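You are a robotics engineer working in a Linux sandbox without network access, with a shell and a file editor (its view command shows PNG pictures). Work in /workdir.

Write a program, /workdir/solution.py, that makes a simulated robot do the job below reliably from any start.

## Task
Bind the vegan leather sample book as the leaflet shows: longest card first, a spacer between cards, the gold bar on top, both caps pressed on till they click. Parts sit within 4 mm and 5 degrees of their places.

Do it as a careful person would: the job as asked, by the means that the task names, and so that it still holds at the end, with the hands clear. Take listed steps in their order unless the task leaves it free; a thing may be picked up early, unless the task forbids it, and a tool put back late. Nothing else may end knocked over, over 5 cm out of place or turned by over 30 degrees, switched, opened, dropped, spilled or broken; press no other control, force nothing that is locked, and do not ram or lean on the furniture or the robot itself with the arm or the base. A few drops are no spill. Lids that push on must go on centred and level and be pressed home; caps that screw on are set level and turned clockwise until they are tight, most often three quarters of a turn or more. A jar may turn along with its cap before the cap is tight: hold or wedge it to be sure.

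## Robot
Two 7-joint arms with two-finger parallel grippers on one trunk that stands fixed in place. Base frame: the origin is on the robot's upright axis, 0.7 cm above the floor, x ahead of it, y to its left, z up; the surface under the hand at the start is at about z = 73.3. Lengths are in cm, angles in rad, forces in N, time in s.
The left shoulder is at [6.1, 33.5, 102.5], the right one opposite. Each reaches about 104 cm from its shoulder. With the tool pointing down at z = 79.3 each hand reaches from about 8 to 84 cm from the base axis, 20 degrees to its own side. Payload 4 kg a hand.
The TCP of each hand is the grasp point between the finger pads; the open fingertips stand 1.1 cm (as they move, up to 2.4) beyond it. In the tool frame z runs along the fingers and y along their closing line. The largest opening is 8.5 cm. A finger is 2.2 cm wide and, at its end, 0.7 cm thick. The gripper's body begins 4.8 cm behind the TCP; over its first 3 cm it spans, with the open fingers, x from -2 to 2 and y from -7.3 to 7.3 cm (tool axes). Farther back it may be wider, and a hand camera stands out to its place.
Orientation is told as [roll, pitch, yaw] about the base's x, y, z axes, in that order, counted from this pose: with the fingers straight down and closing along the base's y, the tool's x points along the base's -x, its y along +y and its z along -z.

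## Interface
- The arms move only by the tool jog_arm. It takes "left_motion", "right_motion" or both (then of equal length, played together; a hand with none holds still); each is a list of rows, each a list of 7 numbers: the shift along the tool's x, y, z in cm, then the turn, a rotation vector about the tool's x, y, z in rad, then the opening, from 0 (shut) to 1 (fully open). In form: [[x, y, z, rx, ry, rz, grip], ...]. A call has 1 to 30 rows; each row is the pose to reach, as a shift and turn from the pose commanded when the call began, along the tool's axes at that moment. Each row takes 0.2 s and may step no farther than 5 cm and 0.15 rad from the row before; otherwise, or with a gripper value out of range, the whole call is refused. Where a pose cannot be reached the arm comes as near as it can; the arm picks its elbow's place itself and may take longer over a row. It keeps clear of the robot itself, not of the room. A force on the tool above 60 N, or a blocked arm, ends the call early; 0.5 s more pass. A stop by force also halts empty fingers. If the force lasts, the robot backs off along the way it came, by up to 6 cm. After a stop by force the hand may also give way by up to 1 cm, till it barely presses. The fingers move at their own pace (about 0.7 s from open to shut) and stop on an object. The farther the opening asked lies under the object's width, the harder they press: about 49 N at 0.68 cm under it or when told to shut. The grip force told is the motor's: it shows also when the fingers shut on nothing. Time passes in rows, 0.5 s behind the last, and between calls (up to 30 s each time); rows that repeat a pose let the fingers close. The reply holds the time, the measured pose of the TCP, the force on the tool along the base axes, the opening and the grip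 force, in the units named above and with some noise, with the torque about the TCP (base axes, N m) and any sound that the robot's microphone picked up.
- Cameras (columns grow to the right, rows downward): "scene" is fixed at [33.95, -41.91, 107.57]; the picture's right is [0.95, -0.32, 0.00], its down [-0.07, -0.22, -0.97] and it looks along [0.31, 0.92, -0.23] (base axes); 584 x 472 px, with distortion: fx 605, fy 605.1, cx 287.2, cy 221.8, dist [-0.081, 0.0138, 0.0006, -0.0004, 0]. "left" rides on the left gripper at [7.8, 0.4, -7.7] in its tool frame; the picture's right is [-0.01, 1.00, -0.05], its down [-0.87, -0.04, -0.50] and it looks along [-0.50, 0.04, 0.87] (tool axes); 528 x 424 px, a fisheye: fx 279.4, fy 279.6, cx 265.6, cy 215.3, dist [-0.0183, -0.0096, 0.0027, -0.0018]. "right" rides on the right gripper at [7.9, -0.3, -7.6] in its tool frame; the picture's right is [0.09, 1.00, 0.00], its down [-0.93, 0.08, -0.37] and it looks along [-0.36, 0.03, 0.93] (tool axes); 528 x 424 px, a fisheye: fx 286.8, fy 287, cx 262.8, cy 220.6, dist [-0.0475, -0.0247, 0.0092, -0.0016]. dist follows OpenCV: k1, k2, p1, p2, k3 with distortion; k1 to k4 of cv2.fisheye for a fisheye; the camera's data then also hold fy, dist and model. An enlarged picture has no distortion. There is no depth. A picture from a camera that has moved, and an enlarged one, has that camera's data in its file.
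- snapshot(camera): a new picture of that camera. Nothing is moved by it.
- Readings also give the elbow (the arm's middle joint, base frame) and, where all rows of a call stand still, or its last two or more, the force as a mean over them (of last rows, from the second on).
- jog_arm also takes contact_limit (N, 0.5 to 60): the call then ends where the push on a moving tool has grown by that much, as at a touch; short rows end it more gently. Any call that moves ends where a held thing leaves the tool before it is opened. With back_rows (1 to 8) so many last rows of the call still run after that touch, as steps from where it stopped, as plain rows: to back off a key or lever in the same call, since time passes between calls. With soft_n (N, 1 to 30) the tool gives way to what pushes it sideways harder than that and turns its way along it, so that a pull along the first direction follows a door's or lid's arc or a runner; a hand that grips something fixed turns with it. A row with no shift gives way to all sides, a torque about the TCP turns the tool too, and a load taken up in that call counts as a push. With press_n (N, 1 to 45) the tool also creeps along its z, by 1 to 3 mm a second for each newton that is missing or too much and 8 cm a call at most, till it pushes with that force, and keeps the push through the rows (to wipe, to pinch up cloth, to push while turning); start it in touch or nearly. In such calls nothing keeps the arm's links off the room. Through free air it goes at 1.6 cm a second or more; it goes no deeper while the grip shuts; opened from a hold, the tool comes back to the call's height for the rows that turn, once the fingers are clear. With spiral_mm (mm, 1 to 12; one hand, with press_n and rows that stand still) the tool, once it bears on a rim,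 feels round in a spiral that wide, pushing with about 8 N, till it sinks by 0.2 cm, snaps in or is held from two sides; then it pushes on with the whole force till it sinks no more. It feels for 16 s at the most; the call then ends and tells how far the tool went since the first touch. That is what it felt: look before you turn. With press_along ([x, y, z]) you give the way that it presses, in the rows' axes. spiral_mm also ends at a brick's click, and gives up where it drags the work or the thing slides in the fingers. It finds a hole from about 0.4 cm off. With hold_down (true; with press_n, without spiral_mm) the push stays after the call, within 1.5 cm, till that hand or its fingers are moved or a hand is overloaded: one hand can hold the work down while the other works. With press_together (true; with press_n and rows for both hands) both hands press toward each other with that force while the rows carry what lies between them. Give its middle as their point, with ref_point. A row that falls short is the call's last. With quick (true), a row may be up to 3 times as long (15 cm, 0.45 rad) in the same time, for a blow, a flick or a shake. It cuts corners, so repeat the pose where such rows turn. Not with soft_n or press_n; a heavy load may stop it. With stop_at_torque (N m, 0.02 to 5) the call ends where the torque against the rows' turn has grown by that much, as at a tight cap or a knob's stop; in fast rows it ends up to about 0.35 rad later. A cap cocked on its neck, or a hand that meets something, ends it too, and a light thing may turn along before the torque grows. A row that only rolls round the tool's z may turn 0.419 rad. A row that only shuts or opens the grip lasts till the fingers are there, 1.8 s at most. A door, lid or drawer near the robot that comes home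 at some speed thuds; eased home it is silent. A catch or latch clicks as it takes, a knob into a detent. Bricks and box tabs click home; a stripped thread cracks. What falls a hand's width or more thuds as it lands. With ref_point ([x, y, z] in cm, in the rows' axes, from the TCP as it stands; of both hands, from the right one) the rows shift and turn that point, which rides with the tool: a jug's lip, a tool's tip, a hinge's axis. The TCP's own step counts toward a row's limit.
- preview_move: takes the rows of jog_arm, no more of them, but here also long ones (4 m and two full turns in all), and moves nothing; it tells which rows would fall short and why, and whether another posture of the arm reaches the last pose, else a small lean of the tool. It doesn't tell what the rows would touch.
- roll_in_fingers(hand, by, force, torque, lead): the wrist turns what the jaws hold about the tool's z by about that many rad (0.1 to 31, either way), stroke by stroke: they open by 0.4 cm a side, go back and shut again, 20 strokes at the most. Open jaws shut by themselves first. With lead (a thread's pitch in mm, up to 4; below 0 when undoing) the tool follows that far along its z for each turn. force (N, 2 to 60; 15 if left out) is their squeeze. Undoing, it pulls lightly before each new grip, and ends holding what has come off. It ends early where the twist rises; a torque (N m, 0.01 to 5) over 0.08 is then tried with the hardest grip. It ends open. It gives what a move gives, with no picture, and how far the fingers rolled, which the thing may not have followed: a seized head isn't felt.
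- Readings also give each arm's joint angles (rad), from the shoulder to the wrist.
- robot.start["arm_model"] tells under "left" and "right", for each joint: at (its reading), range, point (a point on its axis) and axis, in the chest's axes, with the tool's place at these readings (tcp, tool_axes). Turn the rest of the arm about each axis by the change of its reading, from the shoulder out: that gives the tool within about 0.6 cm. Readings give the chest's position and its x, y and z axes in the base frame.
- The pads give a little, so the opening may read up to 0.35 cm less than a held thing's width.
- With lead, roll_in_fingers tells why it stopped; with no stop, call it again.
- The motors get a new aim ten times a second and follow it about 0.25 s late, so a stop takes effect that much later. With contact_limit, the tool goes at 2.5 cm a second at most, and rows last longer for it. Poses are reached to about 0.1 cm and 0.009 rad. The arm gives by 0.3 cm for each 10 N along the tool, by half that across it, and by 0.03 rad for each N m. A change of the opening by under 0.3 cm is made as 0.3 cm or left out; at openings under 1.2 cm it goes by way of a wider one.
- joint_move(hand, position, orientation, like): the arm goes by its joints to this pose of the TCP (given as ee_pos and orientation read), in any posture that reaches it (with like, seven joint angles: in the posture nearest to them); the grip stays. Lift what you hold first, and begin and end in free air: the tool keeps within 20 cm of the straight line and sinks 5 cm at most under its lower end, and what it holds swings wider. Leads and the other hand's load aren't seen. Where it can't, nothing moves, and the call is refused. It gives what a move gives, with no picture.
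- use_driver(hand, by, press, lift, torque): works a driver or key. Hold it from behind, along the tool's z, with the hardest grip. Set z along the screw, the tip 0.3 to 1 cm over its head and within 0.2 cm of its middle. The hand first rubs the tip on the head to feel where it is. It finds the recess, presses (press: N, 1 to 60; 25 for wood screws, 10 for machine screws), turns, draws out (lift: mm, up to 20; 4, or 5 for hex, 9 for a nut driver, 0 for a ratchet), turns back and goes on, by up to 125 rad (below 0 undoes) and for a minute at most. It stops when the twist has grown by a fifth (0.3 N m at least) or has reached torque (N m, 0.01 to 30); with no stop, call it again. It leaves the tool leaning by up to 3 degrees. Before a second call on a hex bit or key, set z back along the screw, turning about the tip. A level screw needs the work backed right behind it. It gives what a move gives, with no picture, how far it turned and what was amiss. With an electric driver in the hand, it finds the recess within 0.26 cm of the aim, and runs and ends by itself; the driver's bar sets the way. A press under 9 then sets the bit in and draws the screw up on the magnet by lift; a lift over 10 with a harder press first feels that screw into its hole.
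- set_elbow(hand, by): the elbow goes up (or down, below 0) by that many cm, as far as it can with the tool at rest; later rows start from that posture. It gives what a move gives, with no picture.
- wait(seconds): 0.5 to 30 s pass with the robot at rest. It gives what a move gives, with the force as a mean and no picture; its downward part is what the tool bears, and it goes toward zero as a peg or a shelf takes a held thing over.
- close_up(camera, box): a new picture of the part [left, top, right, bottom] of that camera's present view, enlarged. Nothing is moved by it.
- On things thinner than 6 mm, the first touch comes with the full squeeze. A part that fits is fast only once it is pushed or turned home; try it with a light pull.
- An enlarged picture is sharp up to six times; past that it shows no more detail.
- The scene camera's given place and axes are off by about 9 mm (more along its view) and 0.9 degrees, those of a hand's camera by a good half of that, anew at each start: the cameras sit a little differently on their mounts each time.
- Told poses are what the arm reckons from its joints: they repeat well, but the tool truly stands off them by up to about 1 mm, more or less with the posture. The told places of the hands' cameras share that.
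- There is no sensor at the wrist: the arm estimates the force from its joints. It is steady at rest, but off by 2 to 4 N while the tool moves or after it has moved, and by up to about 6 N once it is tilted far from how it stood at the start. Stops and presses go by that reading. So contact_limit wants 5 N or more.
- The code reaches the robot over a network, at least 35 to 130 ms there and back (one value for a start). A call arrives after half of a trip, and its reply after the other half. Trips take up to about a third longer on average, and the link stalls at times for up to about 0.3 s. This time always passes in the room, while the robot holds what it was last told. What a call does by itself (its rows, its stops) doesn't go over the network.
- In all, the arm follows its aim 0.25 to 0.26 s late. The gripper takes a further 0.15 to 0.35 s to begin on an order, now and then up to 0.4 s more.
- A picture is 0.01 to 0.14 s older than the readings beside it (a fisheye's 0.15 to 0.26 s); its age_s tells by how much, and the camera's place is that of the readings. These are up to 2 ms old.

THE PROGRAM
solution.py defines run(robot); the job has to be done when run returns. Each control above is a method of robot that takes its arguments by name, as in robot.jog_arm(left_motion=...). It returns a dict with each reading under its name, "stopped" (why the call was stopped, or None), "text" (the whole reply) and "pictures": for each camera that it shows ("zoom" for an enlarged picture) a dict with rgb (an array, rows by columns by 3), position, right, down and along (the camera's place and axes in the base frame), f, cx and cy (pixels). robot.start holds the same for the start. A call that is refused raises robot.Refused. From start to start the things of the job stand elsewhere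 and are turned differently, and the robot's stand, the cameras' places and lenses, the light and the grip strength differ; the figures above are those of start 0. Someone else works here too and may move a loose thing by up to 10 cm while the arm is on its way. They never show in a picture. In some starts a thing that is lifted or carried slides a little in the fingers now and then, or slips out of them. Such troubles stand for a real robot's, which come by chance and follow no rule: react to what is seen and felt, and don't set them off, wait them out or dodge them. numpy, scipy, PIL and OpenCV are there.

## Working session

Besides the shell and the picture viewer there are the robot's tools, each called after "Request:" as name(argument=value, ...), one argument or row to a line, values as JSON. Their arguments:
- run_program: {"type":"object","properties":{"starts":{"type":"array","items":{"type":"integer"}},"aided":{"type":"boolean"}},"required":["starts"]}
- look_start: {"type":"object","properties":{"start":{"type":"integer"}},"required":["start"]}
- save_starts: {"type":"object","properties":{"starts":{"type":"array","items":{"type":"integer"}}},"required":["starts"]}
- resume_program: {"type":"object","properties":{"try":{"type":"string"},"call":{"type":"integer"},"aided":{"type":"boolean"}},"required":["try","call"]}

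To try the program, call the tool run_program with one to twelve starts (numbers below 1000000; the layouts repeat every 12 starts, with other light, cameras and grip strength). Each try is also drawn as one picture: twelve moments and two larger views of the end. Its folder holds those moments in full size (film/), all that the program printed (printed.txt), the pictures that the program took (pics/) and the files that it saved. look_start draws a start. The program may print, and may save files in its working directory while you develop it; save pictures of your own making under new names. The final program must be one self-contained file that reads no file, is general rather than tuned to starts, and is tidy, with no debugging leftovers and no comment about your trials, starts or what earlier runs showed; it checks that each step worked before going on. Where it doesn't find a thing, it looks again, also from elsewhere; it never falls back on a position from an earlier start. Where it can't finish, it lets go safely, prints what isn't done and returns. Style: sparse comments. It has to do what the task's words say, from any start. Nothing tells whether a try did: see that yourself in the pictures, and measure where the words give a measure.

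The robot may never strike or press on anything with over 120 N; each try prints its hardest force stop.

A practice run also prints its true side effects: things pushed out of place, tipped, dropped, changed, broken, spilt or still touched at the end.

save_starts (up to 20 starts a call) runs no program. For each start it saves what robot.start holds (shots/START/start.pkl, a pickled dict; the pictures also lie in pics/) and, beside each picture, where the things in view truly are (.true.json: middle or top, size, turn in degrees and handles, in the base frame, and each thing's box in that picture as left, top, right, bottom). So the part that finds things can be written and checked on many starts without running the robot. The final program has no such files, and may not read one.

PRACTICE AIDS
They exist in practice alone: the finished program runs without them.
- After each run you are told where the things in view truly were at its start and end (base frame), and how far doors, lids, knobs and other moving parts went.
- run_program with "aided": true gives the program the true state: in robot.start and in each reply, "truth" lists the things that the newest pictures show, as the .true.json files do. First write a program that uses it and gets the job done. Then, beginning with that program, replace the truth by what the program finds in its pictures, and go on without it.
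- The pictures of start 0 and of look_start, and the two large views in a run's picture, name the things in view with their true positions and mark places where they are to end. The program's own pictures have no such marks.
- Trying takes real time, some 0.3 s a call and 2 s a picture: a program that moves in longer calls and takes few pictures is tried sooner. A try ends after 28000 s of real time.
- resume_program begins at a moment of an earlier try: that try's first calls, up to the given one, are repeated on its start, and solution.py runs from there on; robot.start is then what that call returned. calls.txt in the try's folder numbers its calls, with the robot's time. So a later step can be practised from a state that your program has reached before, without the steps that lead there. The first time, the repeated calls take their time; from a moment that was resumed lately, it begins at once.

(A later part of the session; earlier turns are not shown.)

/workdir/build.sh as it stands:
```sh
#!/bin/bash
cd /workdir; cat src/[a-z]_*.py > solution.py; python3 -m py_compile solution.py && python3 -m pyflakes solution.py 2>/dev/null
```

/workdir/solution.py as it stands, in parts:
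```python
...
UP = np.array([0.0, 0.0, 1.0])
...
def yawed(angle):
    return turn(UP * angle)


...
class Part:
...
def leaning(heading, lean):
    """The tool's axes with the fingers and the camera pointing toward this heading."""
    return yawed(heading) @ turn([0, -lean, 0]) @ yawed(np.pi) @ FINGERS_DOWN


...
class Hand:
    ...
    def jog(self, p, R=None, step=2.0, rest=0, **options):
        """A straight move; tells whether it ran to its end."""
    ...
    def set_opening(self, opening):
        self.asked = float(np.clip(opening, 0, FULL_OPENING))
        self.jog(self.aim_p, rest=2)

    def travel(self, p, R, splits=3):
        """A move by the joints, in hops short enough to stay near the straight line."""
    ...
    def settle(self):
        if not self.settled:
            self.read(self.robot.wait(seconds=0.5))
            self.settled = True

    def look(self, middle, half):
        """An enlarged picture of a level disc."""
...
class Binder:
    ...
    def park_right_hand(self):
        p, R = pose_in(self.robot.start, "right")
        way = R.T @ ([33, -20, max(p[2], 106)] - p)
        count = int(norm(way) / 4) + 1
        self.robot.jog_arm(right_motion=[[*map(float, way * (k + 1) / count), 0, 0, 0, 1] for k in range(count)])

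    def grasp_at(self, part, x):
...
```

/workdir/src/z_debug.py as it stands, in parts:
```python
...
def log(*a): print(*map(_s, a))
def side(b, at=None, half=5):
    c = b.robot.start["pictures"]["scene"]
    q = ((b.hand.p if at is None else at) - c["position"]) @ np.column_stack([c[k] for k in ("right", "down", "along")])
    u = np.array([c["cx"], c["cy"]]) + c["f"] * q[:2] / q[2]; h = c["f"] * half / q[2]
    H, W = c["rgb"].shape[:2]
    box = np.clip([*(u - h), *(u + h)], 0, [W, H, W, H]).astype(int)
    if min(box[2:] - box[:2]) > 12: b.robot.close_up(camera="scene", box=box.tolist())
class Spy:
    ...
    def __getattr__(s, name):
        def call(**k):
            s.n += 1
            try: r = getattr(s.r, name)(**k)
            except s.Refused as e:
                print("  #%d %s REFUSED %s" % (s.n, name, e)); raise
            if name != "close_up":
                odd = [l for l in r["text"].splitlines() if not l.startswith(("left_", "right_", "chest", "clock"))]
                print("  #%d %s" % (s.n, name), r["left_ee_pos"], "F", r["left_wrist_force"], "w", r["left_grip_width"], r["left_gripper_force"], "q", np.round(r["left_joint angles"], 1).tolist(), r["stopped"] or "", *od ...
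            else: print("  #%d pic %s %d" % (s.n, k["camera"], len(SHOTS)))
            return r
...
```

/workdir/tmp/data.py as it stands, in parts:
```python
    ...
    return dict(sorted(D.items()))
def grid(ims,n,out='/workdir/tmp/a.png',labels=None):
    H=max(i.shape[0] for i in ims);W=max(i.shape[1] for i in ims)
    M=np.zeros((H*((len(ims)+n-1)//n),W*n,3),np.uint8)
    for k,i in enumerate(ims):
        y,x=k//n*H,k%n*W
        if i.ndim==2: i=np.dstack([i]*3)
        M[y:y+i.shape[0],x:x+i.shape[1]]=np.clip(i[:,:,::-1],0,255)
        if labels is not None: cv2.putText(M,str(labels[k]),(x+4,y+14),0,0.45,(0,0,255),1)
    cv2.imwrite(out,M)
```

```bash
cd /workdir && grep -v "^  #" runs/008_start0/printed.txt | grep -v "^stock\|^tips" | cut -c1-330; ls runs/008_start0/pics | grep png | tr '\n' ' '
```

```text
cal [ 0.007  0.007 -0.001 -0.134  0.303 -0.87 ] 0.986 [6, 6, 6, 6, 7, 7] 7
posts <base [87.15 35.62 80.62] yaw 3.8 tilt 0.0 0.0 s0.986 q0.96> <posts [87.04 35.6  80.66] yaw 3.8 tilt -0.0 -0.0 s0.986 q1.00> 73.366
===== card 0
seen <card2 [76.87 50.54 75.19] yaw -21.1 tilt -0.7 -0.6 s0.986 q0.97> <card0 [80.25 59.2  75.27] yaw -21.1 tilt 0.0 0.5 s0.986 q0.99>
close <card0 [80.22 59.2  75.26] yaw -21.1 tilt -0.1 0.4 s0.986 q0.96>
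grasp 2.000 6.521
held <card0 [84.07 35.45 82.58] yaw 3.8 tilt -0.0 -0.0 s0.986 q0.96> <card0 [84.1  35.51 82.6 ] yaw 4.1 tilt -1.0 -0.7 s0.986 q0.69> posts <posts [87.04 35.6  80.66] yaw 3.8 tilt -0.0 -0.0 s0.986 q1.00> <posts [87.02 35.6  80.66] yaw 3.8 tilt -0.0 -0.0 s0.986 q1.00>
over <card0 [87.06 35.59 81.23] yaw 4.0 tilt -0.2 -0.1 s0.986 q0.69> <card0 [87.03 35.64 81.23] yaw 4.0 tilt -0.7 -0.5 s0.986 q0.71> <posts [87.02 35.63 80.66] yaw 3.8 tilt -0.0 -0.0 s0.986 q1.00>
===== spacer 0
seen <spacer [55.34 32.43 75.33] yaw 83.9 tilt -0.1 -0.1 s0.986 q1.00> <spacer [56.95 37.28 75.43] yaw 78.6 tilt 0.0 0.0 s0.986 q0.96> <spacer [63.38 33.87 75.44] yaw 57.4 tilt 0.4 -0.1 s0.986 q0.95> <spacer [58.81 41.4  75.41] yaw 74.3 tilt -0.0 0.0 s0.986 q0.94> <spacer [64.98 38.34 75.46] yaw 74.0 tilt 0.1 -0.2 s0.986 q0.92>
close <spacer [55.33 32.42 75.35] yaw 83.8 tilt -0.1 -0.3 s0.986 q0.99>
grasp 1.860 6.521
held <spacer [80.82 35.21 82.64] yaw 3.9 tilt 0.0 -0.3 s0.986 q0.99> <spacer [80.77 35.26 82.59] yaw 4.0 tilt 0.0 -0.7 s0.986 q0.99> posts <posts [87.02 35.6  80.66] yaw 3.8 tilt -0.0 -0.0 s0.986 q1.00> <posts [87.04 35.63 80.66] yaw 3.8 tilt -0.0 -0.0 s0.986 q1.00>
over <spacer [87.01 35.65 81.27] yaw 4.0 tilt 0.2 -0.3 s0.986 q0.99> <spacer [87.   35.63 81.32] yaw 4.0 tilt -0.2 -0.4 s0.986 q0.99> <posts [87.05 35.63 80.66] yaw 3.9 tilt -0.0 -0.0 s0.986 q0.88>
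===== card 1
seen <card1 [76.98 18.36 75.25] yaw -17.2 tilt -0.0 0.4 s0.986 q1.00>
close <card1 [76.96 18.38 75.28] yaw -17.2 tilt 0.1 0.1 s0.986 q1.00>
grasp 2.000 6.521
held <card1 [84.04 35.44 82.6 ] yaw 3.9 tilt -0.1 -0.0 s0.986 q1.00> <card1 [84.09 35.47 82.59] yaw 4.0 tilt -1.9 -1.0 s0.986 q0.62> posts <posts [87.04 35.63 80.66] yaw 3.8 tilt -0.0 -0.0 s0.986 q1.00> <posts [87.05 35.59 80.66] yaw 3.8 tilt -0.0 -0.0 s0.986 q1.00>
over <card1 [87.   35.58 81.24] yaw 3.6 tilt 0.1 -0.0 s0.986 q0.62> <card1 [87.   35.65 81.09] yaw 3.4 tilt -0.8 -0.4 s0.986 q0.65> <posts [87.04 35.6  80.66] yaw 3.7 tilt -0.0 -0.0 s0.986 q1.00>
===== spacer 1
seen <spacer [56.88 37.24 75.24] yaw 78.4 tilt 0.0 -0.1 s0.986 q1.00> <spacer [60.34 45.55 75.31] yaw 66.6 tilt -0.1 -0.1 s0.986 q0.95> <spacer [58.76 41.38 75.28] yaw 74.3 tilt 0.0 -0.2 s0.986 q0.91>
close <spacer [60.35 45.51 75.33] yaw 66.6 tilt -0.2 -0.2 s0.986 q0.97>
grasp 1.648 6.521
held <spacer [80.98 35.19 82.62] yaw 4.1 tilt 0.0 -0.1 s0.986 q0.97> <spacer [80.95 35.21 82.48] yaw 4.2 tilt 0.0 0.6 s0.986 q0.73> posts <posts [87.05 35.59 80.66] yaw 3.8 tilt -0.0 -0.0 s0.986 q1.00> <posts [86.93 35.51 80.66] yaw 3.3 tilt -0.0 -0.0 s0.986 q1.00>
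over <spacer [86.92 35.51 81.29] yaw 3.1 tilt -0.2 -0.2 s0.986 q0.73> <spacer [86.92 35.51 81.44] yaw 3.0 tilt -0.5 0.0 s0.986 q0.95> <posts [86.94 35.51 80.66] yaw 3.3 tilt -0.0 0.0 s0.986 q0.92>
000_left.png 000_right.png 000_scene.png 007_zoom.png 008_zoom.png 012_zoom.png 013_zoom.png 016_zoom.png 017_zoom.png 021_zoom.png 029_zoom.png 038_zoom.png 047_zoom.png 052_zoom.png 059_zoom.png 062_zoom.png 067_zoom.png 071_zoom.png 082_zoom.png 085_zoom.png 089_zoom.png 093_zoom.png 101_zoom.png 104_zoom.png 117_zoom.png 120_zoom.png 124_zoom.png 128_zoom.png 132_zoom.png 135_zoom.png 144_zoom.png 147_zoom.png 150_zoom.png 155_zoom.png 159_zoom.png 163_zoom.png 173_zoom.png 176_zoom.png 179_zoom.png 184_zoom.png 
```

```bash
cd /workdir && cat > tmp/mm.py <<'E'
import sys,cv2,numpy as np,glob
# mm.py run ncols size numbers/ranges...
run=sys.argv[1]; n=int(sys.argv[2]); S=int(sys.argv[3])
al={int(f.split('/')[-1].split('_')[0]):f for f in glob.glob('/workdir/runs/%s/pics/*zoom.png'%run)}
fs=[]
for a in sys.argv[4:]:
    lo,hi=(a.split('-')*2)[:2]; fs+=[al[k] for k in sorted(al) if int(lo)<=k<=int(hi)]
M=np.zeros((S*((len(fs)+n-1)//n),S*n,3),np.uint8)
for k,f in enumerate(fs):
    i=cv2.imread(f);s=S/max(i.shape[:2]);i=cv2.resize(i,None,fx=s,fy=s,interpolation=cv2.INTER_AREA)[:S,:S]
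    y,x=k//n*S,k%n*S
    M[y:y+i.shape[0],x:x+i.shape[1]]=i
    cv2.putText(M,f.split('/')[-1].split('_')[0],(x+5,y+16),0,0.5,(0,0,255),1)
cv2.imwrite('/workdir/tmp/a.png',M)
E
python3 tmp/mm.py 008_start0 6 264 40-156
```

```text
(no output)
```

View /workdir/tmp/a.png

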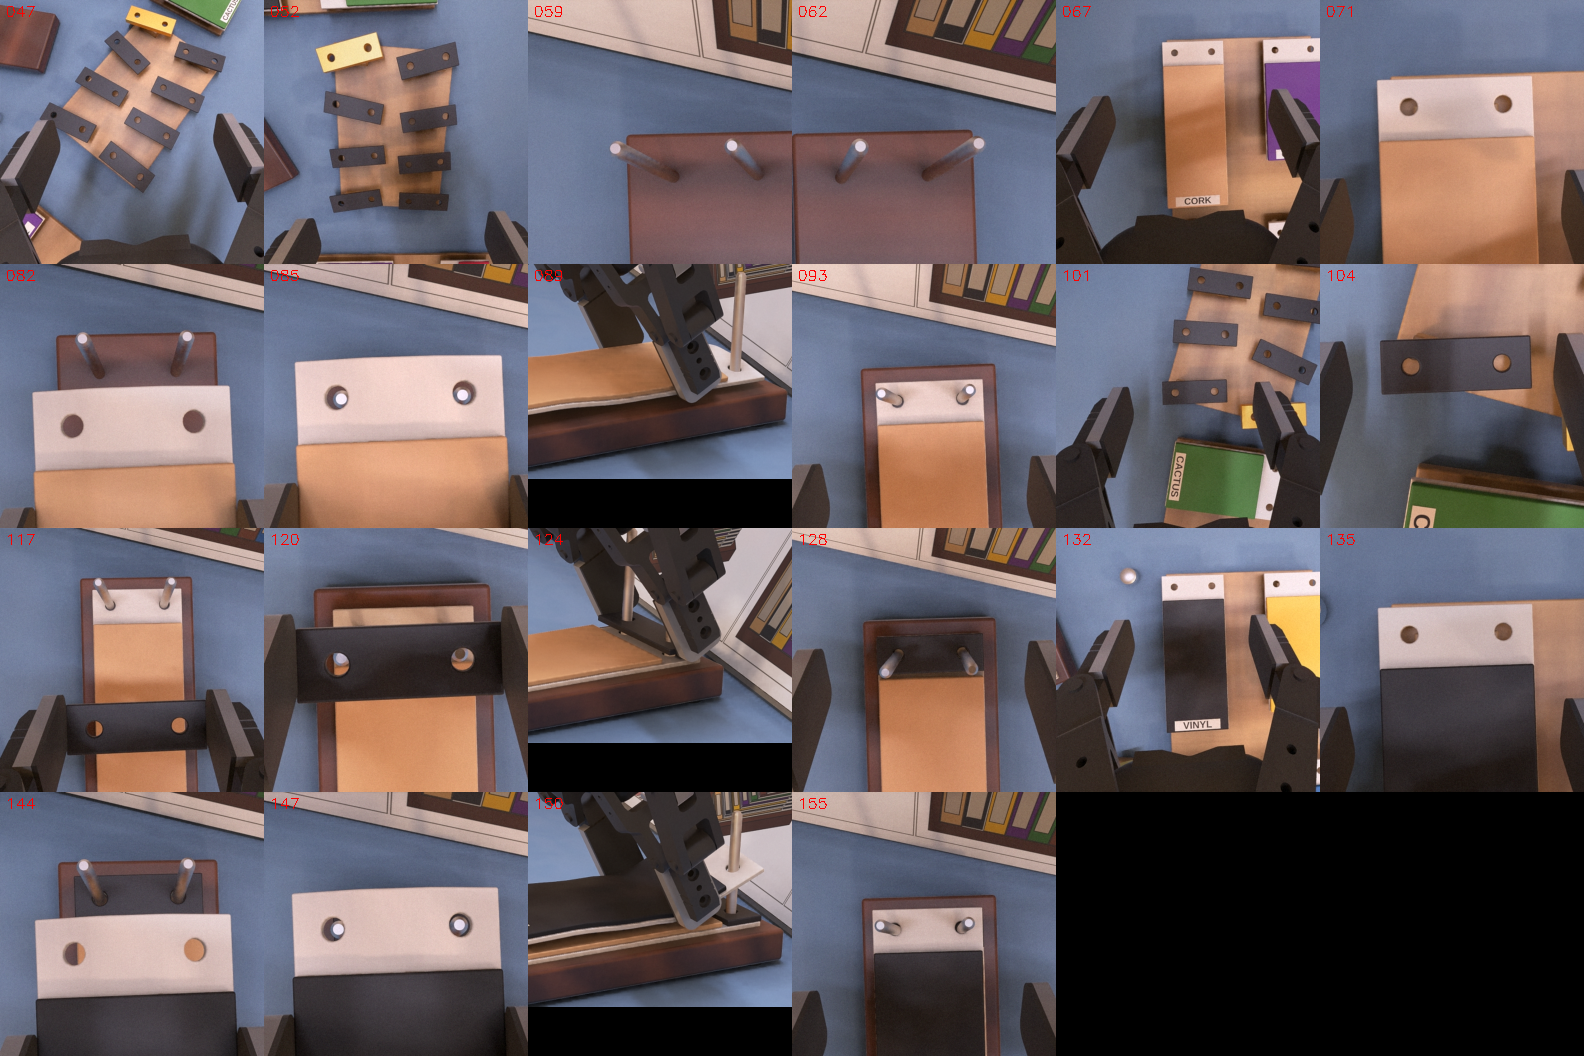

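```bash
cd /workdir && python3 tmp/mm.py 008_start0 3 528 89 150 124 144 147 184; sed -n '/===== card 1/,/===== spacer 1/p' runs/008_start0/printed.txt | grep "^  #" | sed 's/ q \[.*//' 
```

```text
  #107 joint_move [73.43, 19.55, 84.3] F [-0.6, -0.7, 1.9] w 6.53 0.0
  #108 wait [73.44, 19.56, 84.26] F [-0.7, -0.8, 1.8] w 6.53 0.0
  #109 pic left 23
  #110 jog_arm [73.27, 19.49, 78.72] F [-0.6, -0.6, 1.2] w 6.53 0.1
  #111 wait [73.28, 19.48, 78.73] F [-0.7, -0.5, 1.1] w 6.53 0.0
  #112 pic left 24
  #113 jog_arm [73.32, 19.49, 78.19] F [-0.5, -0.8, 2.2] w 6.53 0.0
  #114 jog_arm [73.27, 19.5, 76.93] F [-0.1, -0.5, 2.9] w 6.53 0.1
  #115 jog_arm [73.27, 19.5, 76.94] F [-0.1, -0.6, 2.8] w 5.44 17.6
  #116 wait [73.28, 19.5, 76.94] F [-0.2, -0.5, 2.9] w 5.44 17.4
  #117 jog_arm [73.22, 19.53, 84.25] F [-1.1, -0.6, 1.2] w 5.44 17.5
  #118 joint_move [80.2, 35.2, 84.25] F [-0.9, -1.6, 1.1] w 5.44 17.2
  #119 wait [80.2, 35.18, 84.26] F [-0.8, -1.7, 1.0] w 5.44 16.8
  #120 pic left 25
  #121 jog_arm [83.17, 35.24, 82.94] F [-1.4, 0.3, 0.9] w 5.44 16.8
  #122 wait [83.14, 35.27, 82.97] F [-1.5, 0.3, 0.7] w 5.44 17.2
  #123 pic left 26
  #124 jog_arm [83.24, 35.29, 82.04] F [-2.2, -0.5, 5.2] w 5.44 16.9
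  #125 jog_arm [83.27, 35.25, 77.95] F [-0.7, 0.2, 6.7] w 5.47 17.6
  #126 pic scene 27
  #127 jog_arm [83.26, 35.25, 77.97] F [-0.5, -0.1, 2.5] w 6.53 0.1
  #128 jog_arm [83.25, 35.23, 84.1] F [-0.7, -0.4, -1.0] w 6.53 0.0
  #129 wait [83.25, 35.26, 84.02] F [-0.8, -0.5, -1.2] w 6.53 0.1
  #130 pic left 27
```

View /workdir/tmp/a.png

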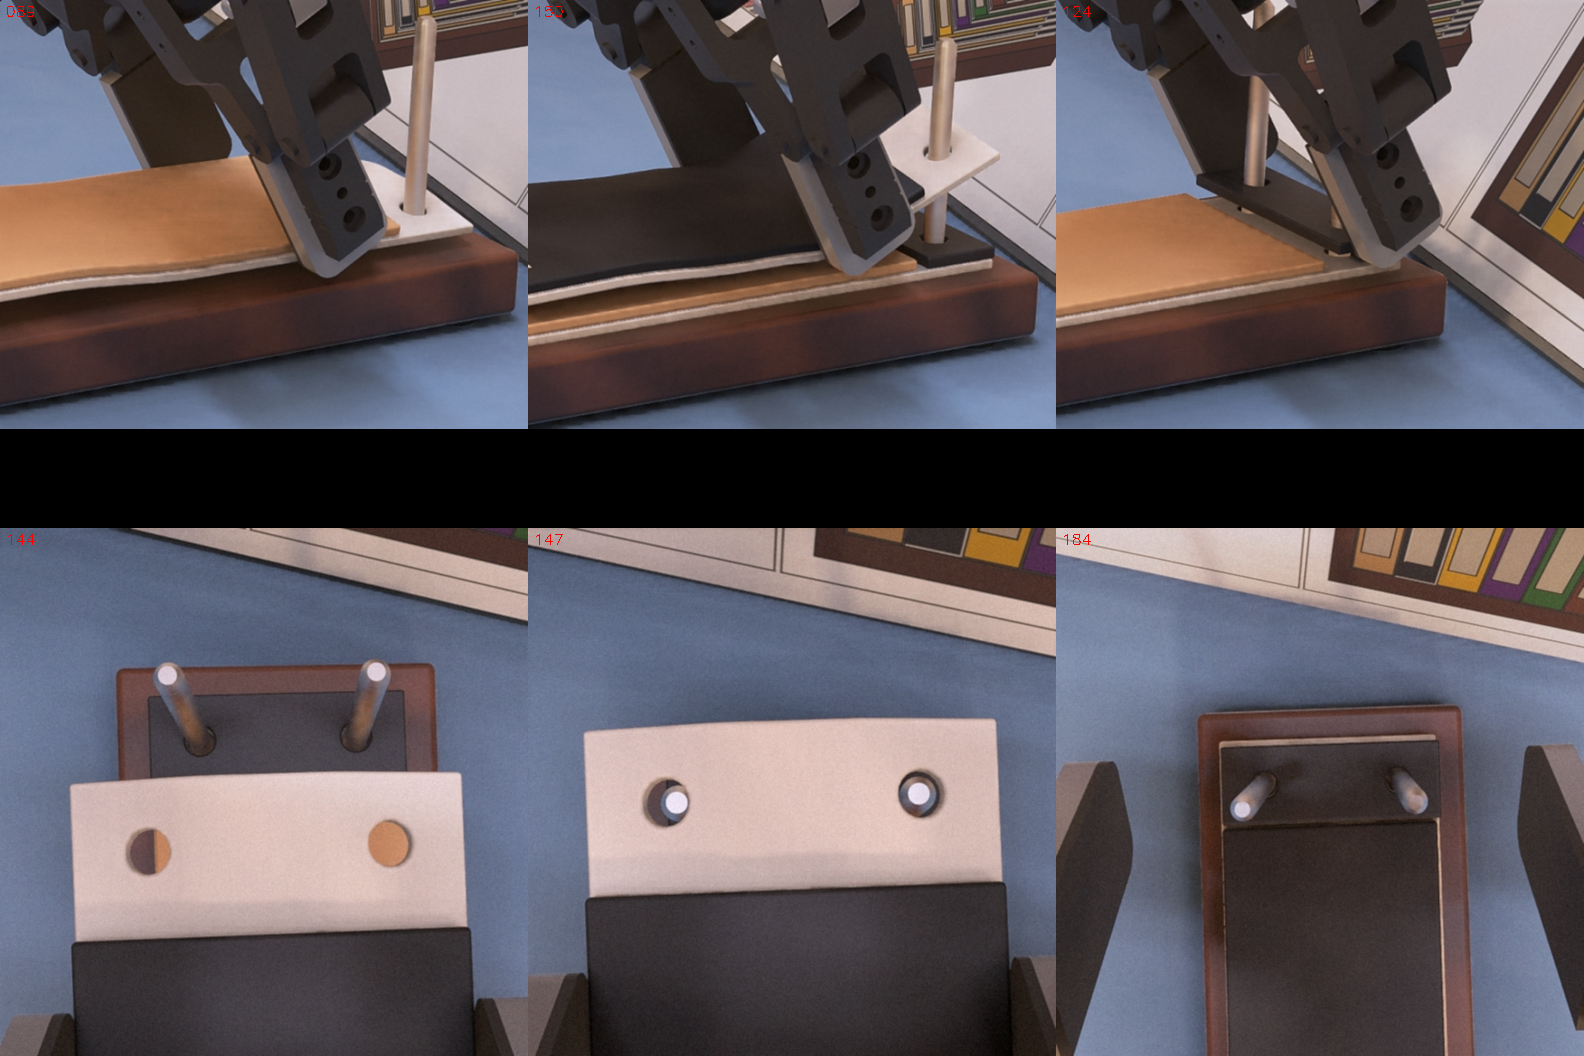

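```bash
cd /workdir && sed -i 's/not l.startswith(("left_", "right_", "chest", "clock"))/not l.startswith(("left_", "right_", "chest", "clock", "left joints", "right joints"))/' src/z_debug.py && ./build.sh && cat >> solution.py <<'E'
def _run(robot):
    b=Binder(robot);h=b.hand
    b.park_right_hand()
    h.travel(np.array([55.0, 45, 110]), leaning(0, 0.26), splits=0)
    h.mount=np.array([ 0.007,0.007,-0.001,-0.134,0.303,-0.87 ]);b.bench.scale=0.986;b.bench.table_z=73.36
    part=Part('card',np.array([76.96,18.38,75.28]),yawed(np.radians(-17.2)),0.986,1,1)
    part=Part('card',np.array([69.3,11.1,75.28])+yawed(np.radians(-17.2))@[5.22,0,0],yawed(np.radians(-17.2)),0.986,1,2)
    g=b.grasp_at(part,-3.5)
    h.travel(g.p+8*UP,g.R);h.set_opening(6.5);h.jog(g.p,g.R)
    for sq in [0.02,0.08,0.14,0.2,0.3,1.0]:
        h.set_opening(5.52-sq);h.settle();log('sq',sq,h.opening)
        if sq>0.05:
            h.jog(g.p+2*UP,g.R);h.settle()
        side(b,h.p-2*UP,7);h.look(h.p-2*UP,7)
        h.jog(g.p,g.R)
        h.set_opening(6.3)
    h.jog(g.p+5*UP);side(b,g.p-2*UP,7)
E
```

```text
(no output)
```

Request:
run_program(
  starts=[0],
)

```text
start 0: the program ran to its end; ended at 224 s after 158 calls; force stops 0; side effects: none; picture: runs/009_start0/film.png
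truly, at the start (base frame, cm): sample book base middle [80.7, 35.2, 76.9], turned -86.0 degrees; cork sample card middle [74.2, 61.5, 75.3], turned -111.0 degrees; spacer strip middle [60.4, 45.5, 75.2], turned -23.0 degrees; vinyl sample card middle [71.4, 20.1, 75.3], turned -107.0 degrees; spacer strip middle [58.8, 41.4, 75.2], turned -16.0 degrees; pineapple sample card middle [69.3, 11.1, 75.3], turned -107.0 degrees; spacer strip middle [57.0, 37.3, 75.2], turned -11.0 degrees; grape sample card middle [72.7, 52.2, 75.3], turned -111.0 degrees; spacer strip middle [55.4, 32.4, 75.2], turned 174.0 degrees; cactus sample card middle [57.1, 24.5, 75.3], turned -107.0 degrees; spacer strip middle [67.2, 42.8, 75.2], turned -12.0 degrees; mushroom sample card middle [61.4, 66.4, 75.3], turned -111.0 degrees; spacer strip middle [65.0, 38.4, 75.2], turned 164.0 degrees; algae sample card middle [55.6, 15.3, 75.3], turned -107.0 degrees; spacer strip middle [63.4, 33.9, 75.2], turned 147.0 degrees; apple sample card middle [59.2, 57.4, 75.3], turned -111.0 degrees
truly, at the end (base frame, cm): sample book base middle [80.6, 35.2, 76.9], turned -86.0 degrees; cork sample card middle [74.4, 61.6, 75.3], turned -112.0 degrees; spacer strip middle [87.0, 35.5, 75.8], turned -86.0 degrees; vinyl sample card middle [81.2, 35.2, 75.4], turned -87.0 degrees; spacer strip middle [58.8, 41.4, 75.2], turned -16.0 degrees; pineapple sample card middle [69.3, 11.1, 75.3], turned -107.0 degrees; spacer strip middle [57.0, 37.3, 75.2], turned -11.0 degrees; grape sample card middle [72.7, 52.2, 75.3], turned -111.0 degrees; spacer strip middle [87.0, 35.5, 75.2], turned 94.0 degrees; cactus sample card middle [57.1, 24.5, 75.3], turned -107.0 degrees; spacer strip middle [67.2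, 42.8, 75.2], turned -12.0 degrees; mushroom sample card middle [61.4, 66.4, 75.3], turned -111.0 degrees; spacer strip middle [65.0, 38.4, 75.2], turned 164.0 degrees; algae sample card middle [55.6, 15.3, 75.3], turned -107.0 degrees; spacer strip middle [63.4, 33.9, 75.2], turned 147.0 degrees; apple sample card middle [59.2, 57.4, 75.3], turned -111.0 degrees
60.22, 45.23, 78.8] F [0.0, -0.8, 1.5] w 6.53 0.1 q [0.3, 0.8, 0.4, 1.7, 0.5, 0.5, -1.7] 
  #139 pic left 29
close <spacer [60.35 45.5  75.39] yaw 66.5 tilt 0.1 -0.2 s0.986 q0.97>
grasp 1.632 6.515
  #140 jog_arm [60.21, 45.15, 78.24] F [-0.6, -0.5, 2.9] w 6.53 0.1 q [0.3, 0.8, 0.4, 1.7, 0.5, 0.4, -1.7] 
  #141 jog_arm [60.19, 45.17, 76.99] F [-0.5, -1.0, 3.1] w 6.53 0.1 q [0.3, 0.9, 0.4, 1.8, 0.5, 0.4, -1.7] 
  #142 jog_arm [60.19, 45.17, 77.02] F [-0.4, -1.0, 3.2] w 5.52 18.4 q [0.3, 0.9, 0.4, 1.8, 0.5, 0.4, -1.7] 
  #143 wait [60.19, 45.17, 77.02] F [-0.4, -1.0, 3.3] w 5.52 18.0 q [0.3, 0.9, 0.4, 1.8, 0.5, 0.4, -1.7] 
  #144 jog_arm [60.14, 45.18, 84.29] F [0.7, 0.5, 0.0] w 5.52 18.3 q [0.2, 0.7, 0.3, 1.7, 0.5, 0.6, -1.6] 
  #145 joint_move [70.39, 40.17, 84.28] F [-2.0, 0.2, 1.4] w 5.52 17.7 q [0.2, 0.8, 0.3, 1.6, 0.3, 0.4, -0.9] 
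  #146 joint_move [80.56, 35.17, 84.23] F [-1.5, -1.0, 1.1] w 5.52 18.0 q [-0.0, 0.9, 0.0, 1.3, 0.0, 0.4, -0.1] 
  #147 wait [80.55, 35.16, 84.24] F [-1.5, -1.0, 1.2] w 5.52 18.3 q [-0.0, 0.9, 0.0, 1.3, 0.0, 0.4, -0.1] 
  #148 pic left 30
tips <posts [86.9  35.56 80.65] yaw 3.7 tilt 0.0 0.0 s0.986 q0.95>
held <spacer [80.93 35.18 82.61] yaw 3.9 tilt -0.0 -0.3 s0.986 q0.97> <spacer [80.9  35.21 82.47] yaw 3.9 tilt -0.0 0.3 s0.986 q0.67> posts <posts [87.05 35.59 80.65] yaw 3.7 tilt -0.0 -0.0 s0.986 q1.00> <posts [86.9  35.55 80.65] yaw 3.4 tilt -0.0 -0.0 s0.986 q0.96>
  #149 jog_arm [86.49, 35.56, 82.95] F [-2.0, -0.7, 1.8] w 5.52 18.0 q [-0.0, 1.1, 0.0, 1.0, 0.0, 0.6, -0.0] 
  #150 wait [86.47, 35.57, 82.99] F [-1.9, -0.8, 1.8] w 5.52 18.0 q [-0.0, 1.1, 0.0, 1.0, 0.0, 0.6, -0.0] 
  #151 pic left 31
tips <posts [86.93 35.55 80.65] yaw 3.4 tilt 0.0 0.0 s0.986 q0.77>
over <spacer [86.83 35.61 81.22] yaw 3.4 tilt -0.2 0.1 s0.986 q0.67> <spacer [86.87 35.57 81.33] yaw 3.6 tilt -0.3 0.4 s0.986 q0.96> <posts [86.92 35.55 80.65] yaw 3.6 tilt -0.0 0.0 s0.986 q0.92>
  #152 jog_arm [86.58, 35.47, 81.8] F [-1.0, -0.3, 2.8] w 5.52 17.6 q [-0.0, 1.1, 0.0, 1.0, 0.0, 0.6, -0.0] 
  #153 jog_arm [86.54, 35.5, 78.12] F [-0.9, -0.4, 3.2] w 5.52 17.5 q [-0.0, 1.1, 0.0, 1.0, 0.0, 0.5, -0.0] 
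  #154 pic scene 32
  #155 jog_arm [86.54, 35.5, 78.13] F [-0.8, -0.4, 3.2] w 6.53 0.1 q [-0.0, 1.1, 0.0, 1.0, 0.0, 0.5, -0.0] 
  #156 jog_arm [86.56, 35.48, 84.29] F [-1.0, 0.1, -0.2] w 6.53 0.1 q [-0.0, 1.0, 0.0, 1.0, 0.0, 0.6, -0.0] 
  #157 wait [86.55, 35.49, 84.24] F [-1.0, 0.2, -0.1] w 6.53 0.1 q [-0.0, 1.0, 0.0, 1.0, 0.0, 0.6, -0.0] 
  #158 pic left 32
```

```bash
cd /workdir && python3 tmp/mm.py 009_start0 4 396 0-200; grep -B1 "^sq" runs/009_start0/printed.txt | sed 's/ q \[.*//'
```

```text
(no output)
```

View /workdir/tmp/a.png

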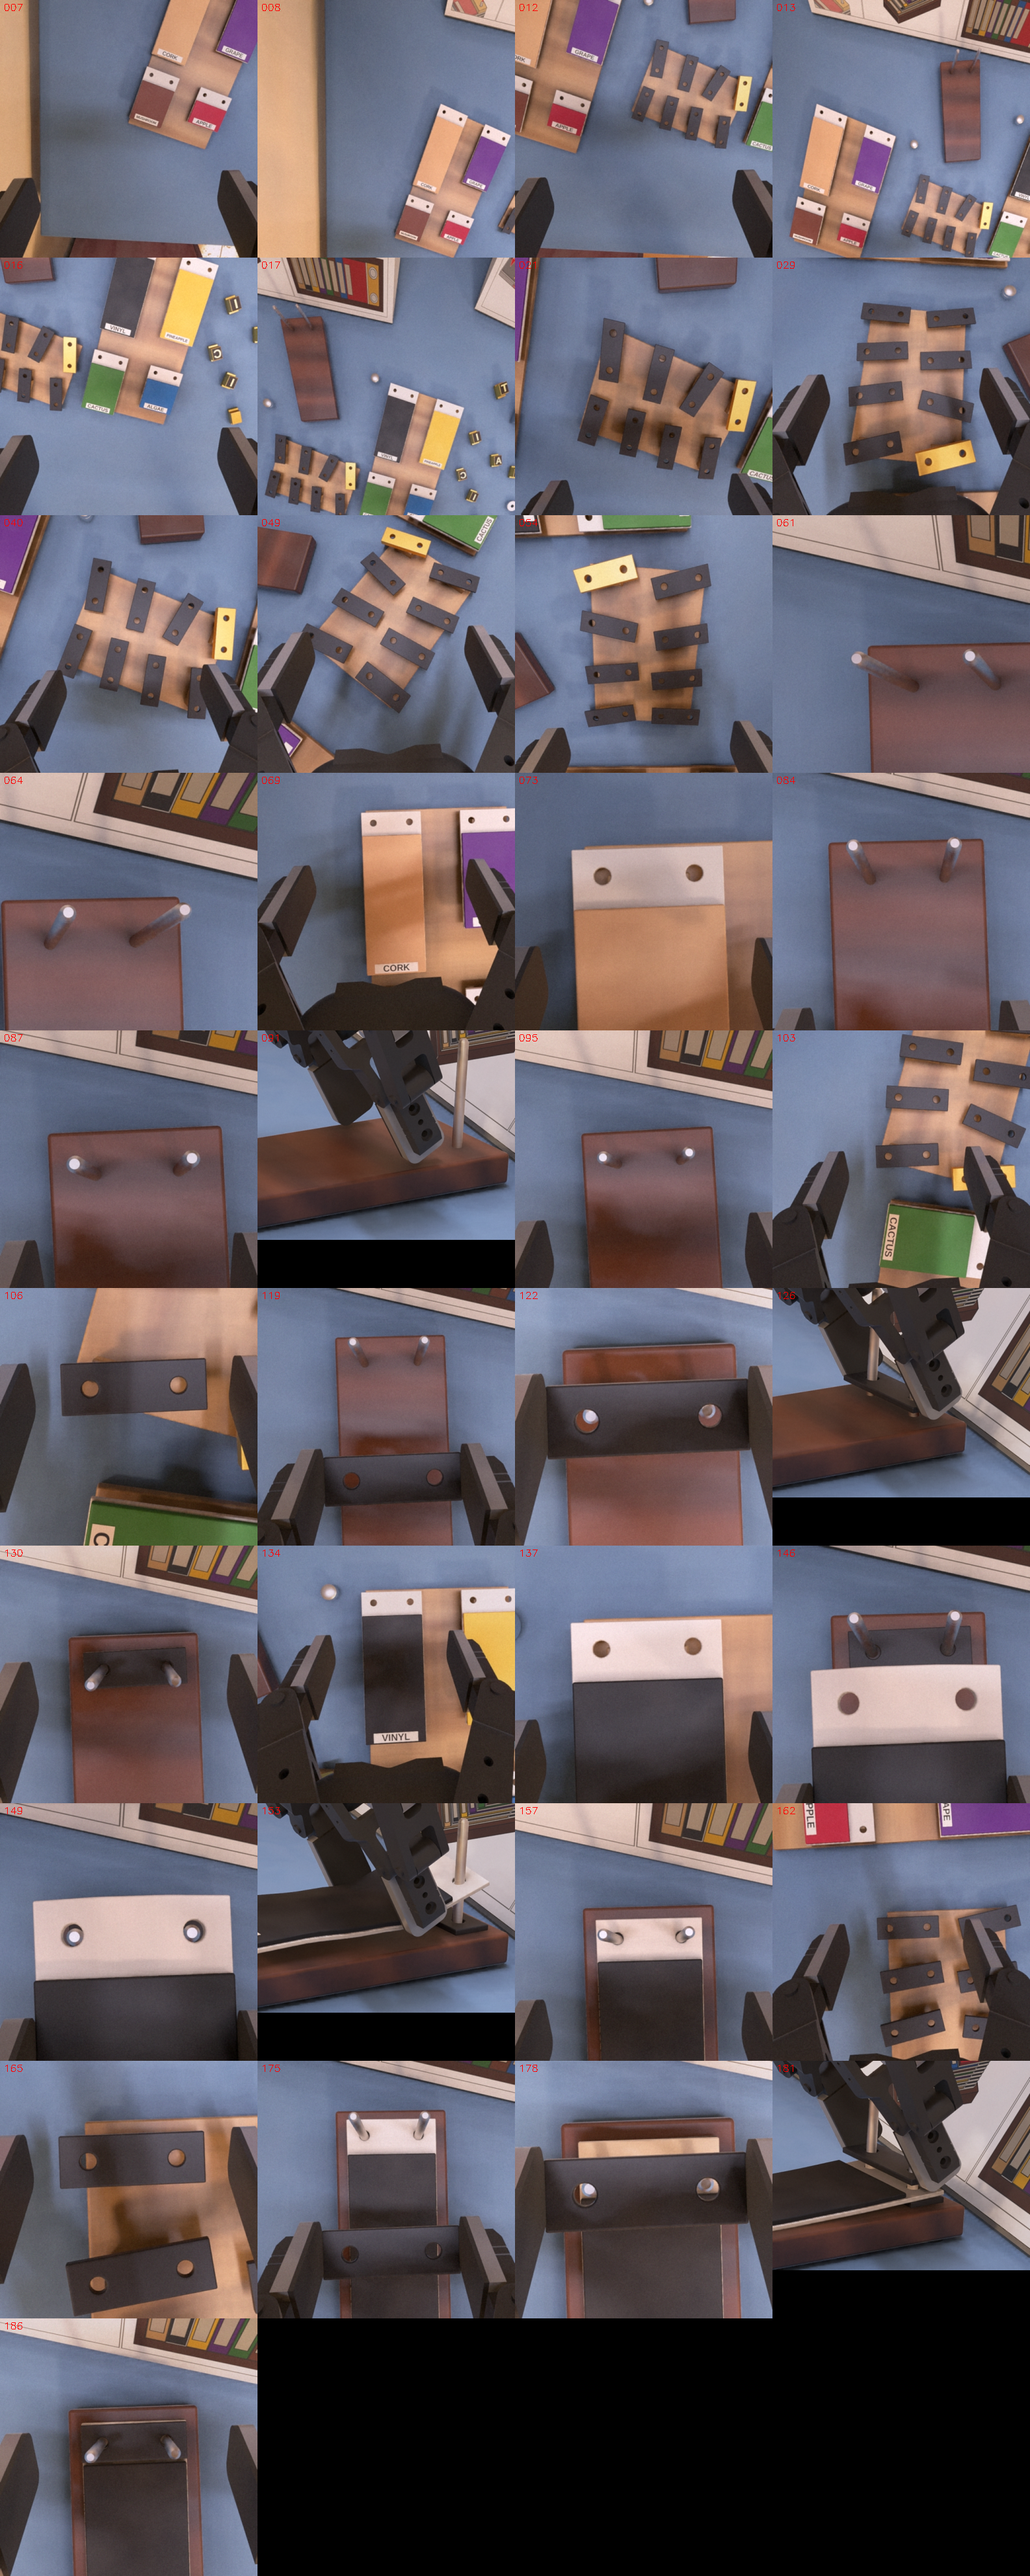

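```bash
cd /workdir && sed -n '/===== card 0/,/===== spacer 0/p' runs/009_start0/printed.txt | sed 's/ q \[[^]]*\]//' | cut -c1-260 | head -24; sed -n '/===== card 0/,/===== spacer 0/p' runs/008_start0/printed.txt | sed 's/ q \[[^]]*\]//' | cut -c1-200 | sed -n 10,16p; sed -i 's/ && python3 -m pyflakes.*//' build.sh
```

```text
===== card 0
  #53 joint_move [78.84, 49.86, 84.19] F [-0.2, -2.3, -0.1] w 8.52 0.0 
  #54 joint_move [76.67, 60.55, 84.24] F [-0.3, -1.7, -0.2] w 8.52 0.1 
  #55 wait [76.69, 60.52, 84.27] F [-0.4, -1.7, -0.2] w 8.52 0.1 
  #56 pic left 13
seen <card2 [76.86 50.55 75.26] yaw -21.3 tilt -0.4 -0.2 s0.986 q0.96> <card0 [80.24 59.19 75.3 ] yaw -21.1 tilt 0.1 0.6 s0.986 q0.99>
  #57 jog_arm [76.67, 60.56, 78.82] F [-1.9, -1.5, 0.9] w 6.53 0.0 
  #58 wait [76.68, 60.57, 78.85] F [-1.9, -1.4, 0.9] w 6.53 0.1 
  #59 pic left 14
close <card0 [80.24 59.17 75.25] yaw -21.1 tilt 0.1 0.9 s0.986 q1.00>
grasp 2.000 6.519
  #60 jog_arm [76.72, 60.61, 78.16] F [-1.0, -1.4, 2.3] w 6.53 0.1 
  #61 jog_arm [76.62, 60.53, 76.87] F [0.2, -1.1, 1.4] w 6.53 0.0 
  #62 jog_arm [76.65, 60.54, 76.97] F [-0.1, -1.1, 1.0] w 5.44 17.6 
  #63 wait [76.65, 60.54, 76.97] F [-0.1, -1.1, 1.0] w 5.44 18.4 
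  #64 jog_arm [76.6, 60.53, 84.16] F [-1.3, -2.0, 0.7] w 5.21 0.0 stopped in row 4 (left hand): the held thing left the tool; the commanded pose is now the measured one stopped in row 4 (left hand): the held thing left the tool; the commanded pose is now the m
  #65 joint_move [78.44, 47.78, 84.2] F [-1.1, 0.9, 0.8] w 5.21 0.1 
  #66 joint_move [80.21, 35.17, 84.27] F [-0.6, -0.4, 0.7] w 5.21 0.0 
  #67 wait [80.21, 35.18, 84.27] F [-0.6, -0.4, 0.8] w 5.21 0.1 
  #68 pic left 15
tips <posts [87.03 35.59 80.65] yaw 3.5 tilt 0.0 0.0 s0.986 q0.95>
held <card0 [84.05 35.41 82.55] yaw 3.6 tilt 0.1 0.1 s0.986 q1.00> <card0 [84.01 35.49 82.62] yaw 4.8 tilt 0.2 0.1 s0.986 q0.11> posts <posts [87.06 35.59 80.65] yaw 3.5 tilt -0.0 -0.0 s0.986 q0.69> <posts [87.04 35.6  80.65] yaw 3.7 tilt -0.0 -0.0 s0.986 q1.0
  #69 jog_arm [83.23, 35.44, 82.82] F [-2.6, -0.6, 2.1] w 5.21 0.1 
  #70 wait [83.21, 35.39, 82.89] F [-2.7, -0.6, 1.9] w 5.21 0.1 
close <card0 [80.22 59.2  75.26] yaw -21.1 tilt -0.1 0.4 s0.986 q0.96>
grasp 2.000 6.521
  #58 jog_arm [76.69, 60.6, 78.14] F [-1.5, -1.1, 1.5] w 6.53 0.1  left joints allow a turn about the tool's z of: [2.443, -4.538]
  #59 jog_arm [76.61, 60.62, 76.97] F [-1.2, -0.8, 1.4] w 6.53 0.1  left joints allow a turn about the tool's z of: [2.443, -4.538]
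  #60 jog_arm [76.6, 60.62, 76.96] F [-1.4, -0.5, 1.5] w 5.47 17.9  left joints allow a turn about the tool's z of: [2.443, -4.538]
  #61 wait [76.6, 60.62, 76.96] F [-1.4, -0.5, 1.5] w 5.47 18.4 
  #62 jog_arm [76.59, 60.64, 84.27] F [-1.2, -1.1, -0.3] w 5.44 18.4  left joints allow a turn about the tool's z of: [2.443, -4.363]
```

```bash
cd /workdir && sed -i 's/r\["stopped"\] or "", \*odd/*odd/' src/z_debug.py; ./build.sh; cat >> solution.py <<'E'
def _run(robot):
    b=Binder(robot);h=b.hand
    b.park_right_hand()
    h.travel(np.array([55.0, 45, 110]), leaning(0, 0.26), splits=0)
    h.mount=np.array([ 0.007,0.007,-0.001,-0.134,0.303,-0.87 ]);b.bench.scale=0.986;b.bench.table_z=73.36
    part=Part('card',np.array([69.3,11.1,75.28])+yawed(np.radians(-17.2))@[5.22,0,0],yawed(np.radians(-17.2)),0.986,1,2)
    g=b.grasp_at(part,-3.5)
    h.travel(g.p+8*UP,g.R);h.set_opening(6.5);h.jog(g.p,g.R)
    for sq in [0.02,0.08,0.14,0.2,0.3,1.0]:
        h.set_opening(5.52-sq);h.settle();log('sq',sq,h.opening)
        if sq>0.05:
            h.jog(g.p+2*UP,g.R);h.settle()
        side(b,h.p-2*UP,7);h.look(h.p-2*UP,7)
        h.jog(g.p,g.R)
        h.set_opening(6.3)
    h.jog(g.p+5*UP);side(b,g.p-2*UP,7)
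    print(' '*3000)
E
```

```text
(no output)
```

Request:
run_program(
  starts=[0],
)

```text
start 0: the program ran to its end; ended at 60 s after 54 calls; force stops 0; side effects: none; picture: runs/010_start0/film.png
truly, at the start (base frame, cm): sample book base middle [80.7, 35.2, 76.9], turned -86.0 degrees; cork sample card middle [74.2, 61.5, 75.3], turned -111.0 degrees; spacer strip middle [60.4, 45.5, 75.2], turned -23.0 degrees; vinyl sample card middle [71.4, 20.1, 75.3], turned -107.0 degrees; spacer strip middle [58.8, 41.4, 75.2], turned -16.0 degrees; pineapple sample card middle [69.3, 11.1, 75.3], turned -107.0 degrees; spacer strip middle [57.0, 37.3, 75.2], turned -11.0 degrees; grape sample card middle [72.7, 52.2, 75.3], turned -111.0 degrees; spacer strip middle [55.4, 32.4, 75.2], turned 174.0 degrees; cactus sample card middle [57.1, 24.5, 75.3], turned -107.0 degrees; spacer strip middle [67.2, 42.8, 75.2], turned -12.0 degrees; mushroom sample card middle [61.4, 66.4, 75.3], turned -111.0 degrees; spacer strip middle [65.0, 38.4, 75.2], turned 164.0 degrees; algae sample card middle [55.6, 15.3, 75.3], turned -107.0 degrees; spacer strip middle [63.4, 33.9, 75.2], turned 147.0 degrees; apple sample card middle [59.2, 57.4, 75.3], turned -111.0 degrees
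truly, at the end (base frame, cm): sample book base middle [80.7, 35.2, 76.9], turned -86.0 degrees; cork sample card middle [74.2, 61.5, 75.3], turned -111.0 degrees; spacer strip middle [60.4, 45.5, 75.2], turned -23.0 degrees; vinyl sample card middle [71.8, 20.0, 75.3], turned -107.0 degrees; spacer strip middle [58.8, 41.4, 75.2], turned -16.0 degrees; pineapple sample card middle [69.8, 11.1, 75.3], turned -107.0 degrees; spacer strip middle [57.0, 37.3, 75.2], turned -11.0 degrees; grape sample card middle [72.7, 52.2, 75.3], turned -111.0 degrees; spacer strip middle [55.4, 32.4, 75.2], turned 174.0 degrees; cactus sample card middle [57.4, 24.4, 75.3], turned -107.0 degrees; spacer strip middle [67.2, 42.8, 75.2], turned -12.0 degrees; mushroom sample card middle [61.4, 66.4, 75.3], turned -111.0 degrees; spacer strip middle [65.0, 38.4, 75.2], turned 164.0 degrees; algae sample card middle [55.9, 15.2, 75.3], turned -107.0 degrees; spacer strip middle [63.4, 33.9, 75.2], turned 147.0 degrees; apple sample card middle [59.2, 57.4, 75.3], turned -111.0 degrees
```

```bash
cd /workdir && python3 tmp/mm.py 010_start0 4 396 0-200; grep -B1 -A1 "^sq" runs/010_start0/printed.txt | sed 's/ q \[[^]]*\]//'
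```

```text
  #8 wait [70.55, 10.68, 76.94] F [0.1, -1.6, 0.7] w 5.52 0.0
sq 0.020 5.520
  #9 pic scene 0
--
  #14 wait [70.55, 10.68, 76.94] F [0.2, -1.6, 0.7] w 5.52 3.5
sq 0.080 5.520
  #15 jog_arm [70.59, 10.69, 78.97] F [1.2, -1.1, 0.4] w 5.52 3.0
--
  #22 wait [70.57, 10.68, 76.98] F [-1.1, -0.9, 1.0] w 5.52 4.9
sq 0.140 5.520
  #23 jog_arm [70.56, 10.69, 78.99] F [0.8, -1.3, -0.2] w 5.52 4.5
--
  #30 wait [70.58, 10.67, 76.94] F [-1.5, -1.3, 0.8] w 5.44 17.5
sq 0.200 5.440
  #31 jog_arm [70.54, 10.7, 78.99] F [-0.3, -0.6, -1.3] w 5.44 17.1
--
  #38 wait [70.62, 10.67, 76.99] F [-0.1, -1.1, 0.1] w 5.44 17.3
sq 0.300 5.440
  #39 jog_arm [70.55, 10.68, 78.95] F [-0.8, -1.7, -0.3] w 5.44 17.7
--
  #46 wait [70.64, 10.64, 76.95] F [-0.4, -1.1, 0.2] w 4.75 13.7
sq 1.000 4.750
  #47 jog_arm [70.53, 10.66, 78.93] F [1.1, -1.5, 0.3] w 4.51 0.0 stopped in row 1 (left hand): the held thing left the tool; the commanded pose is now the measured one
```

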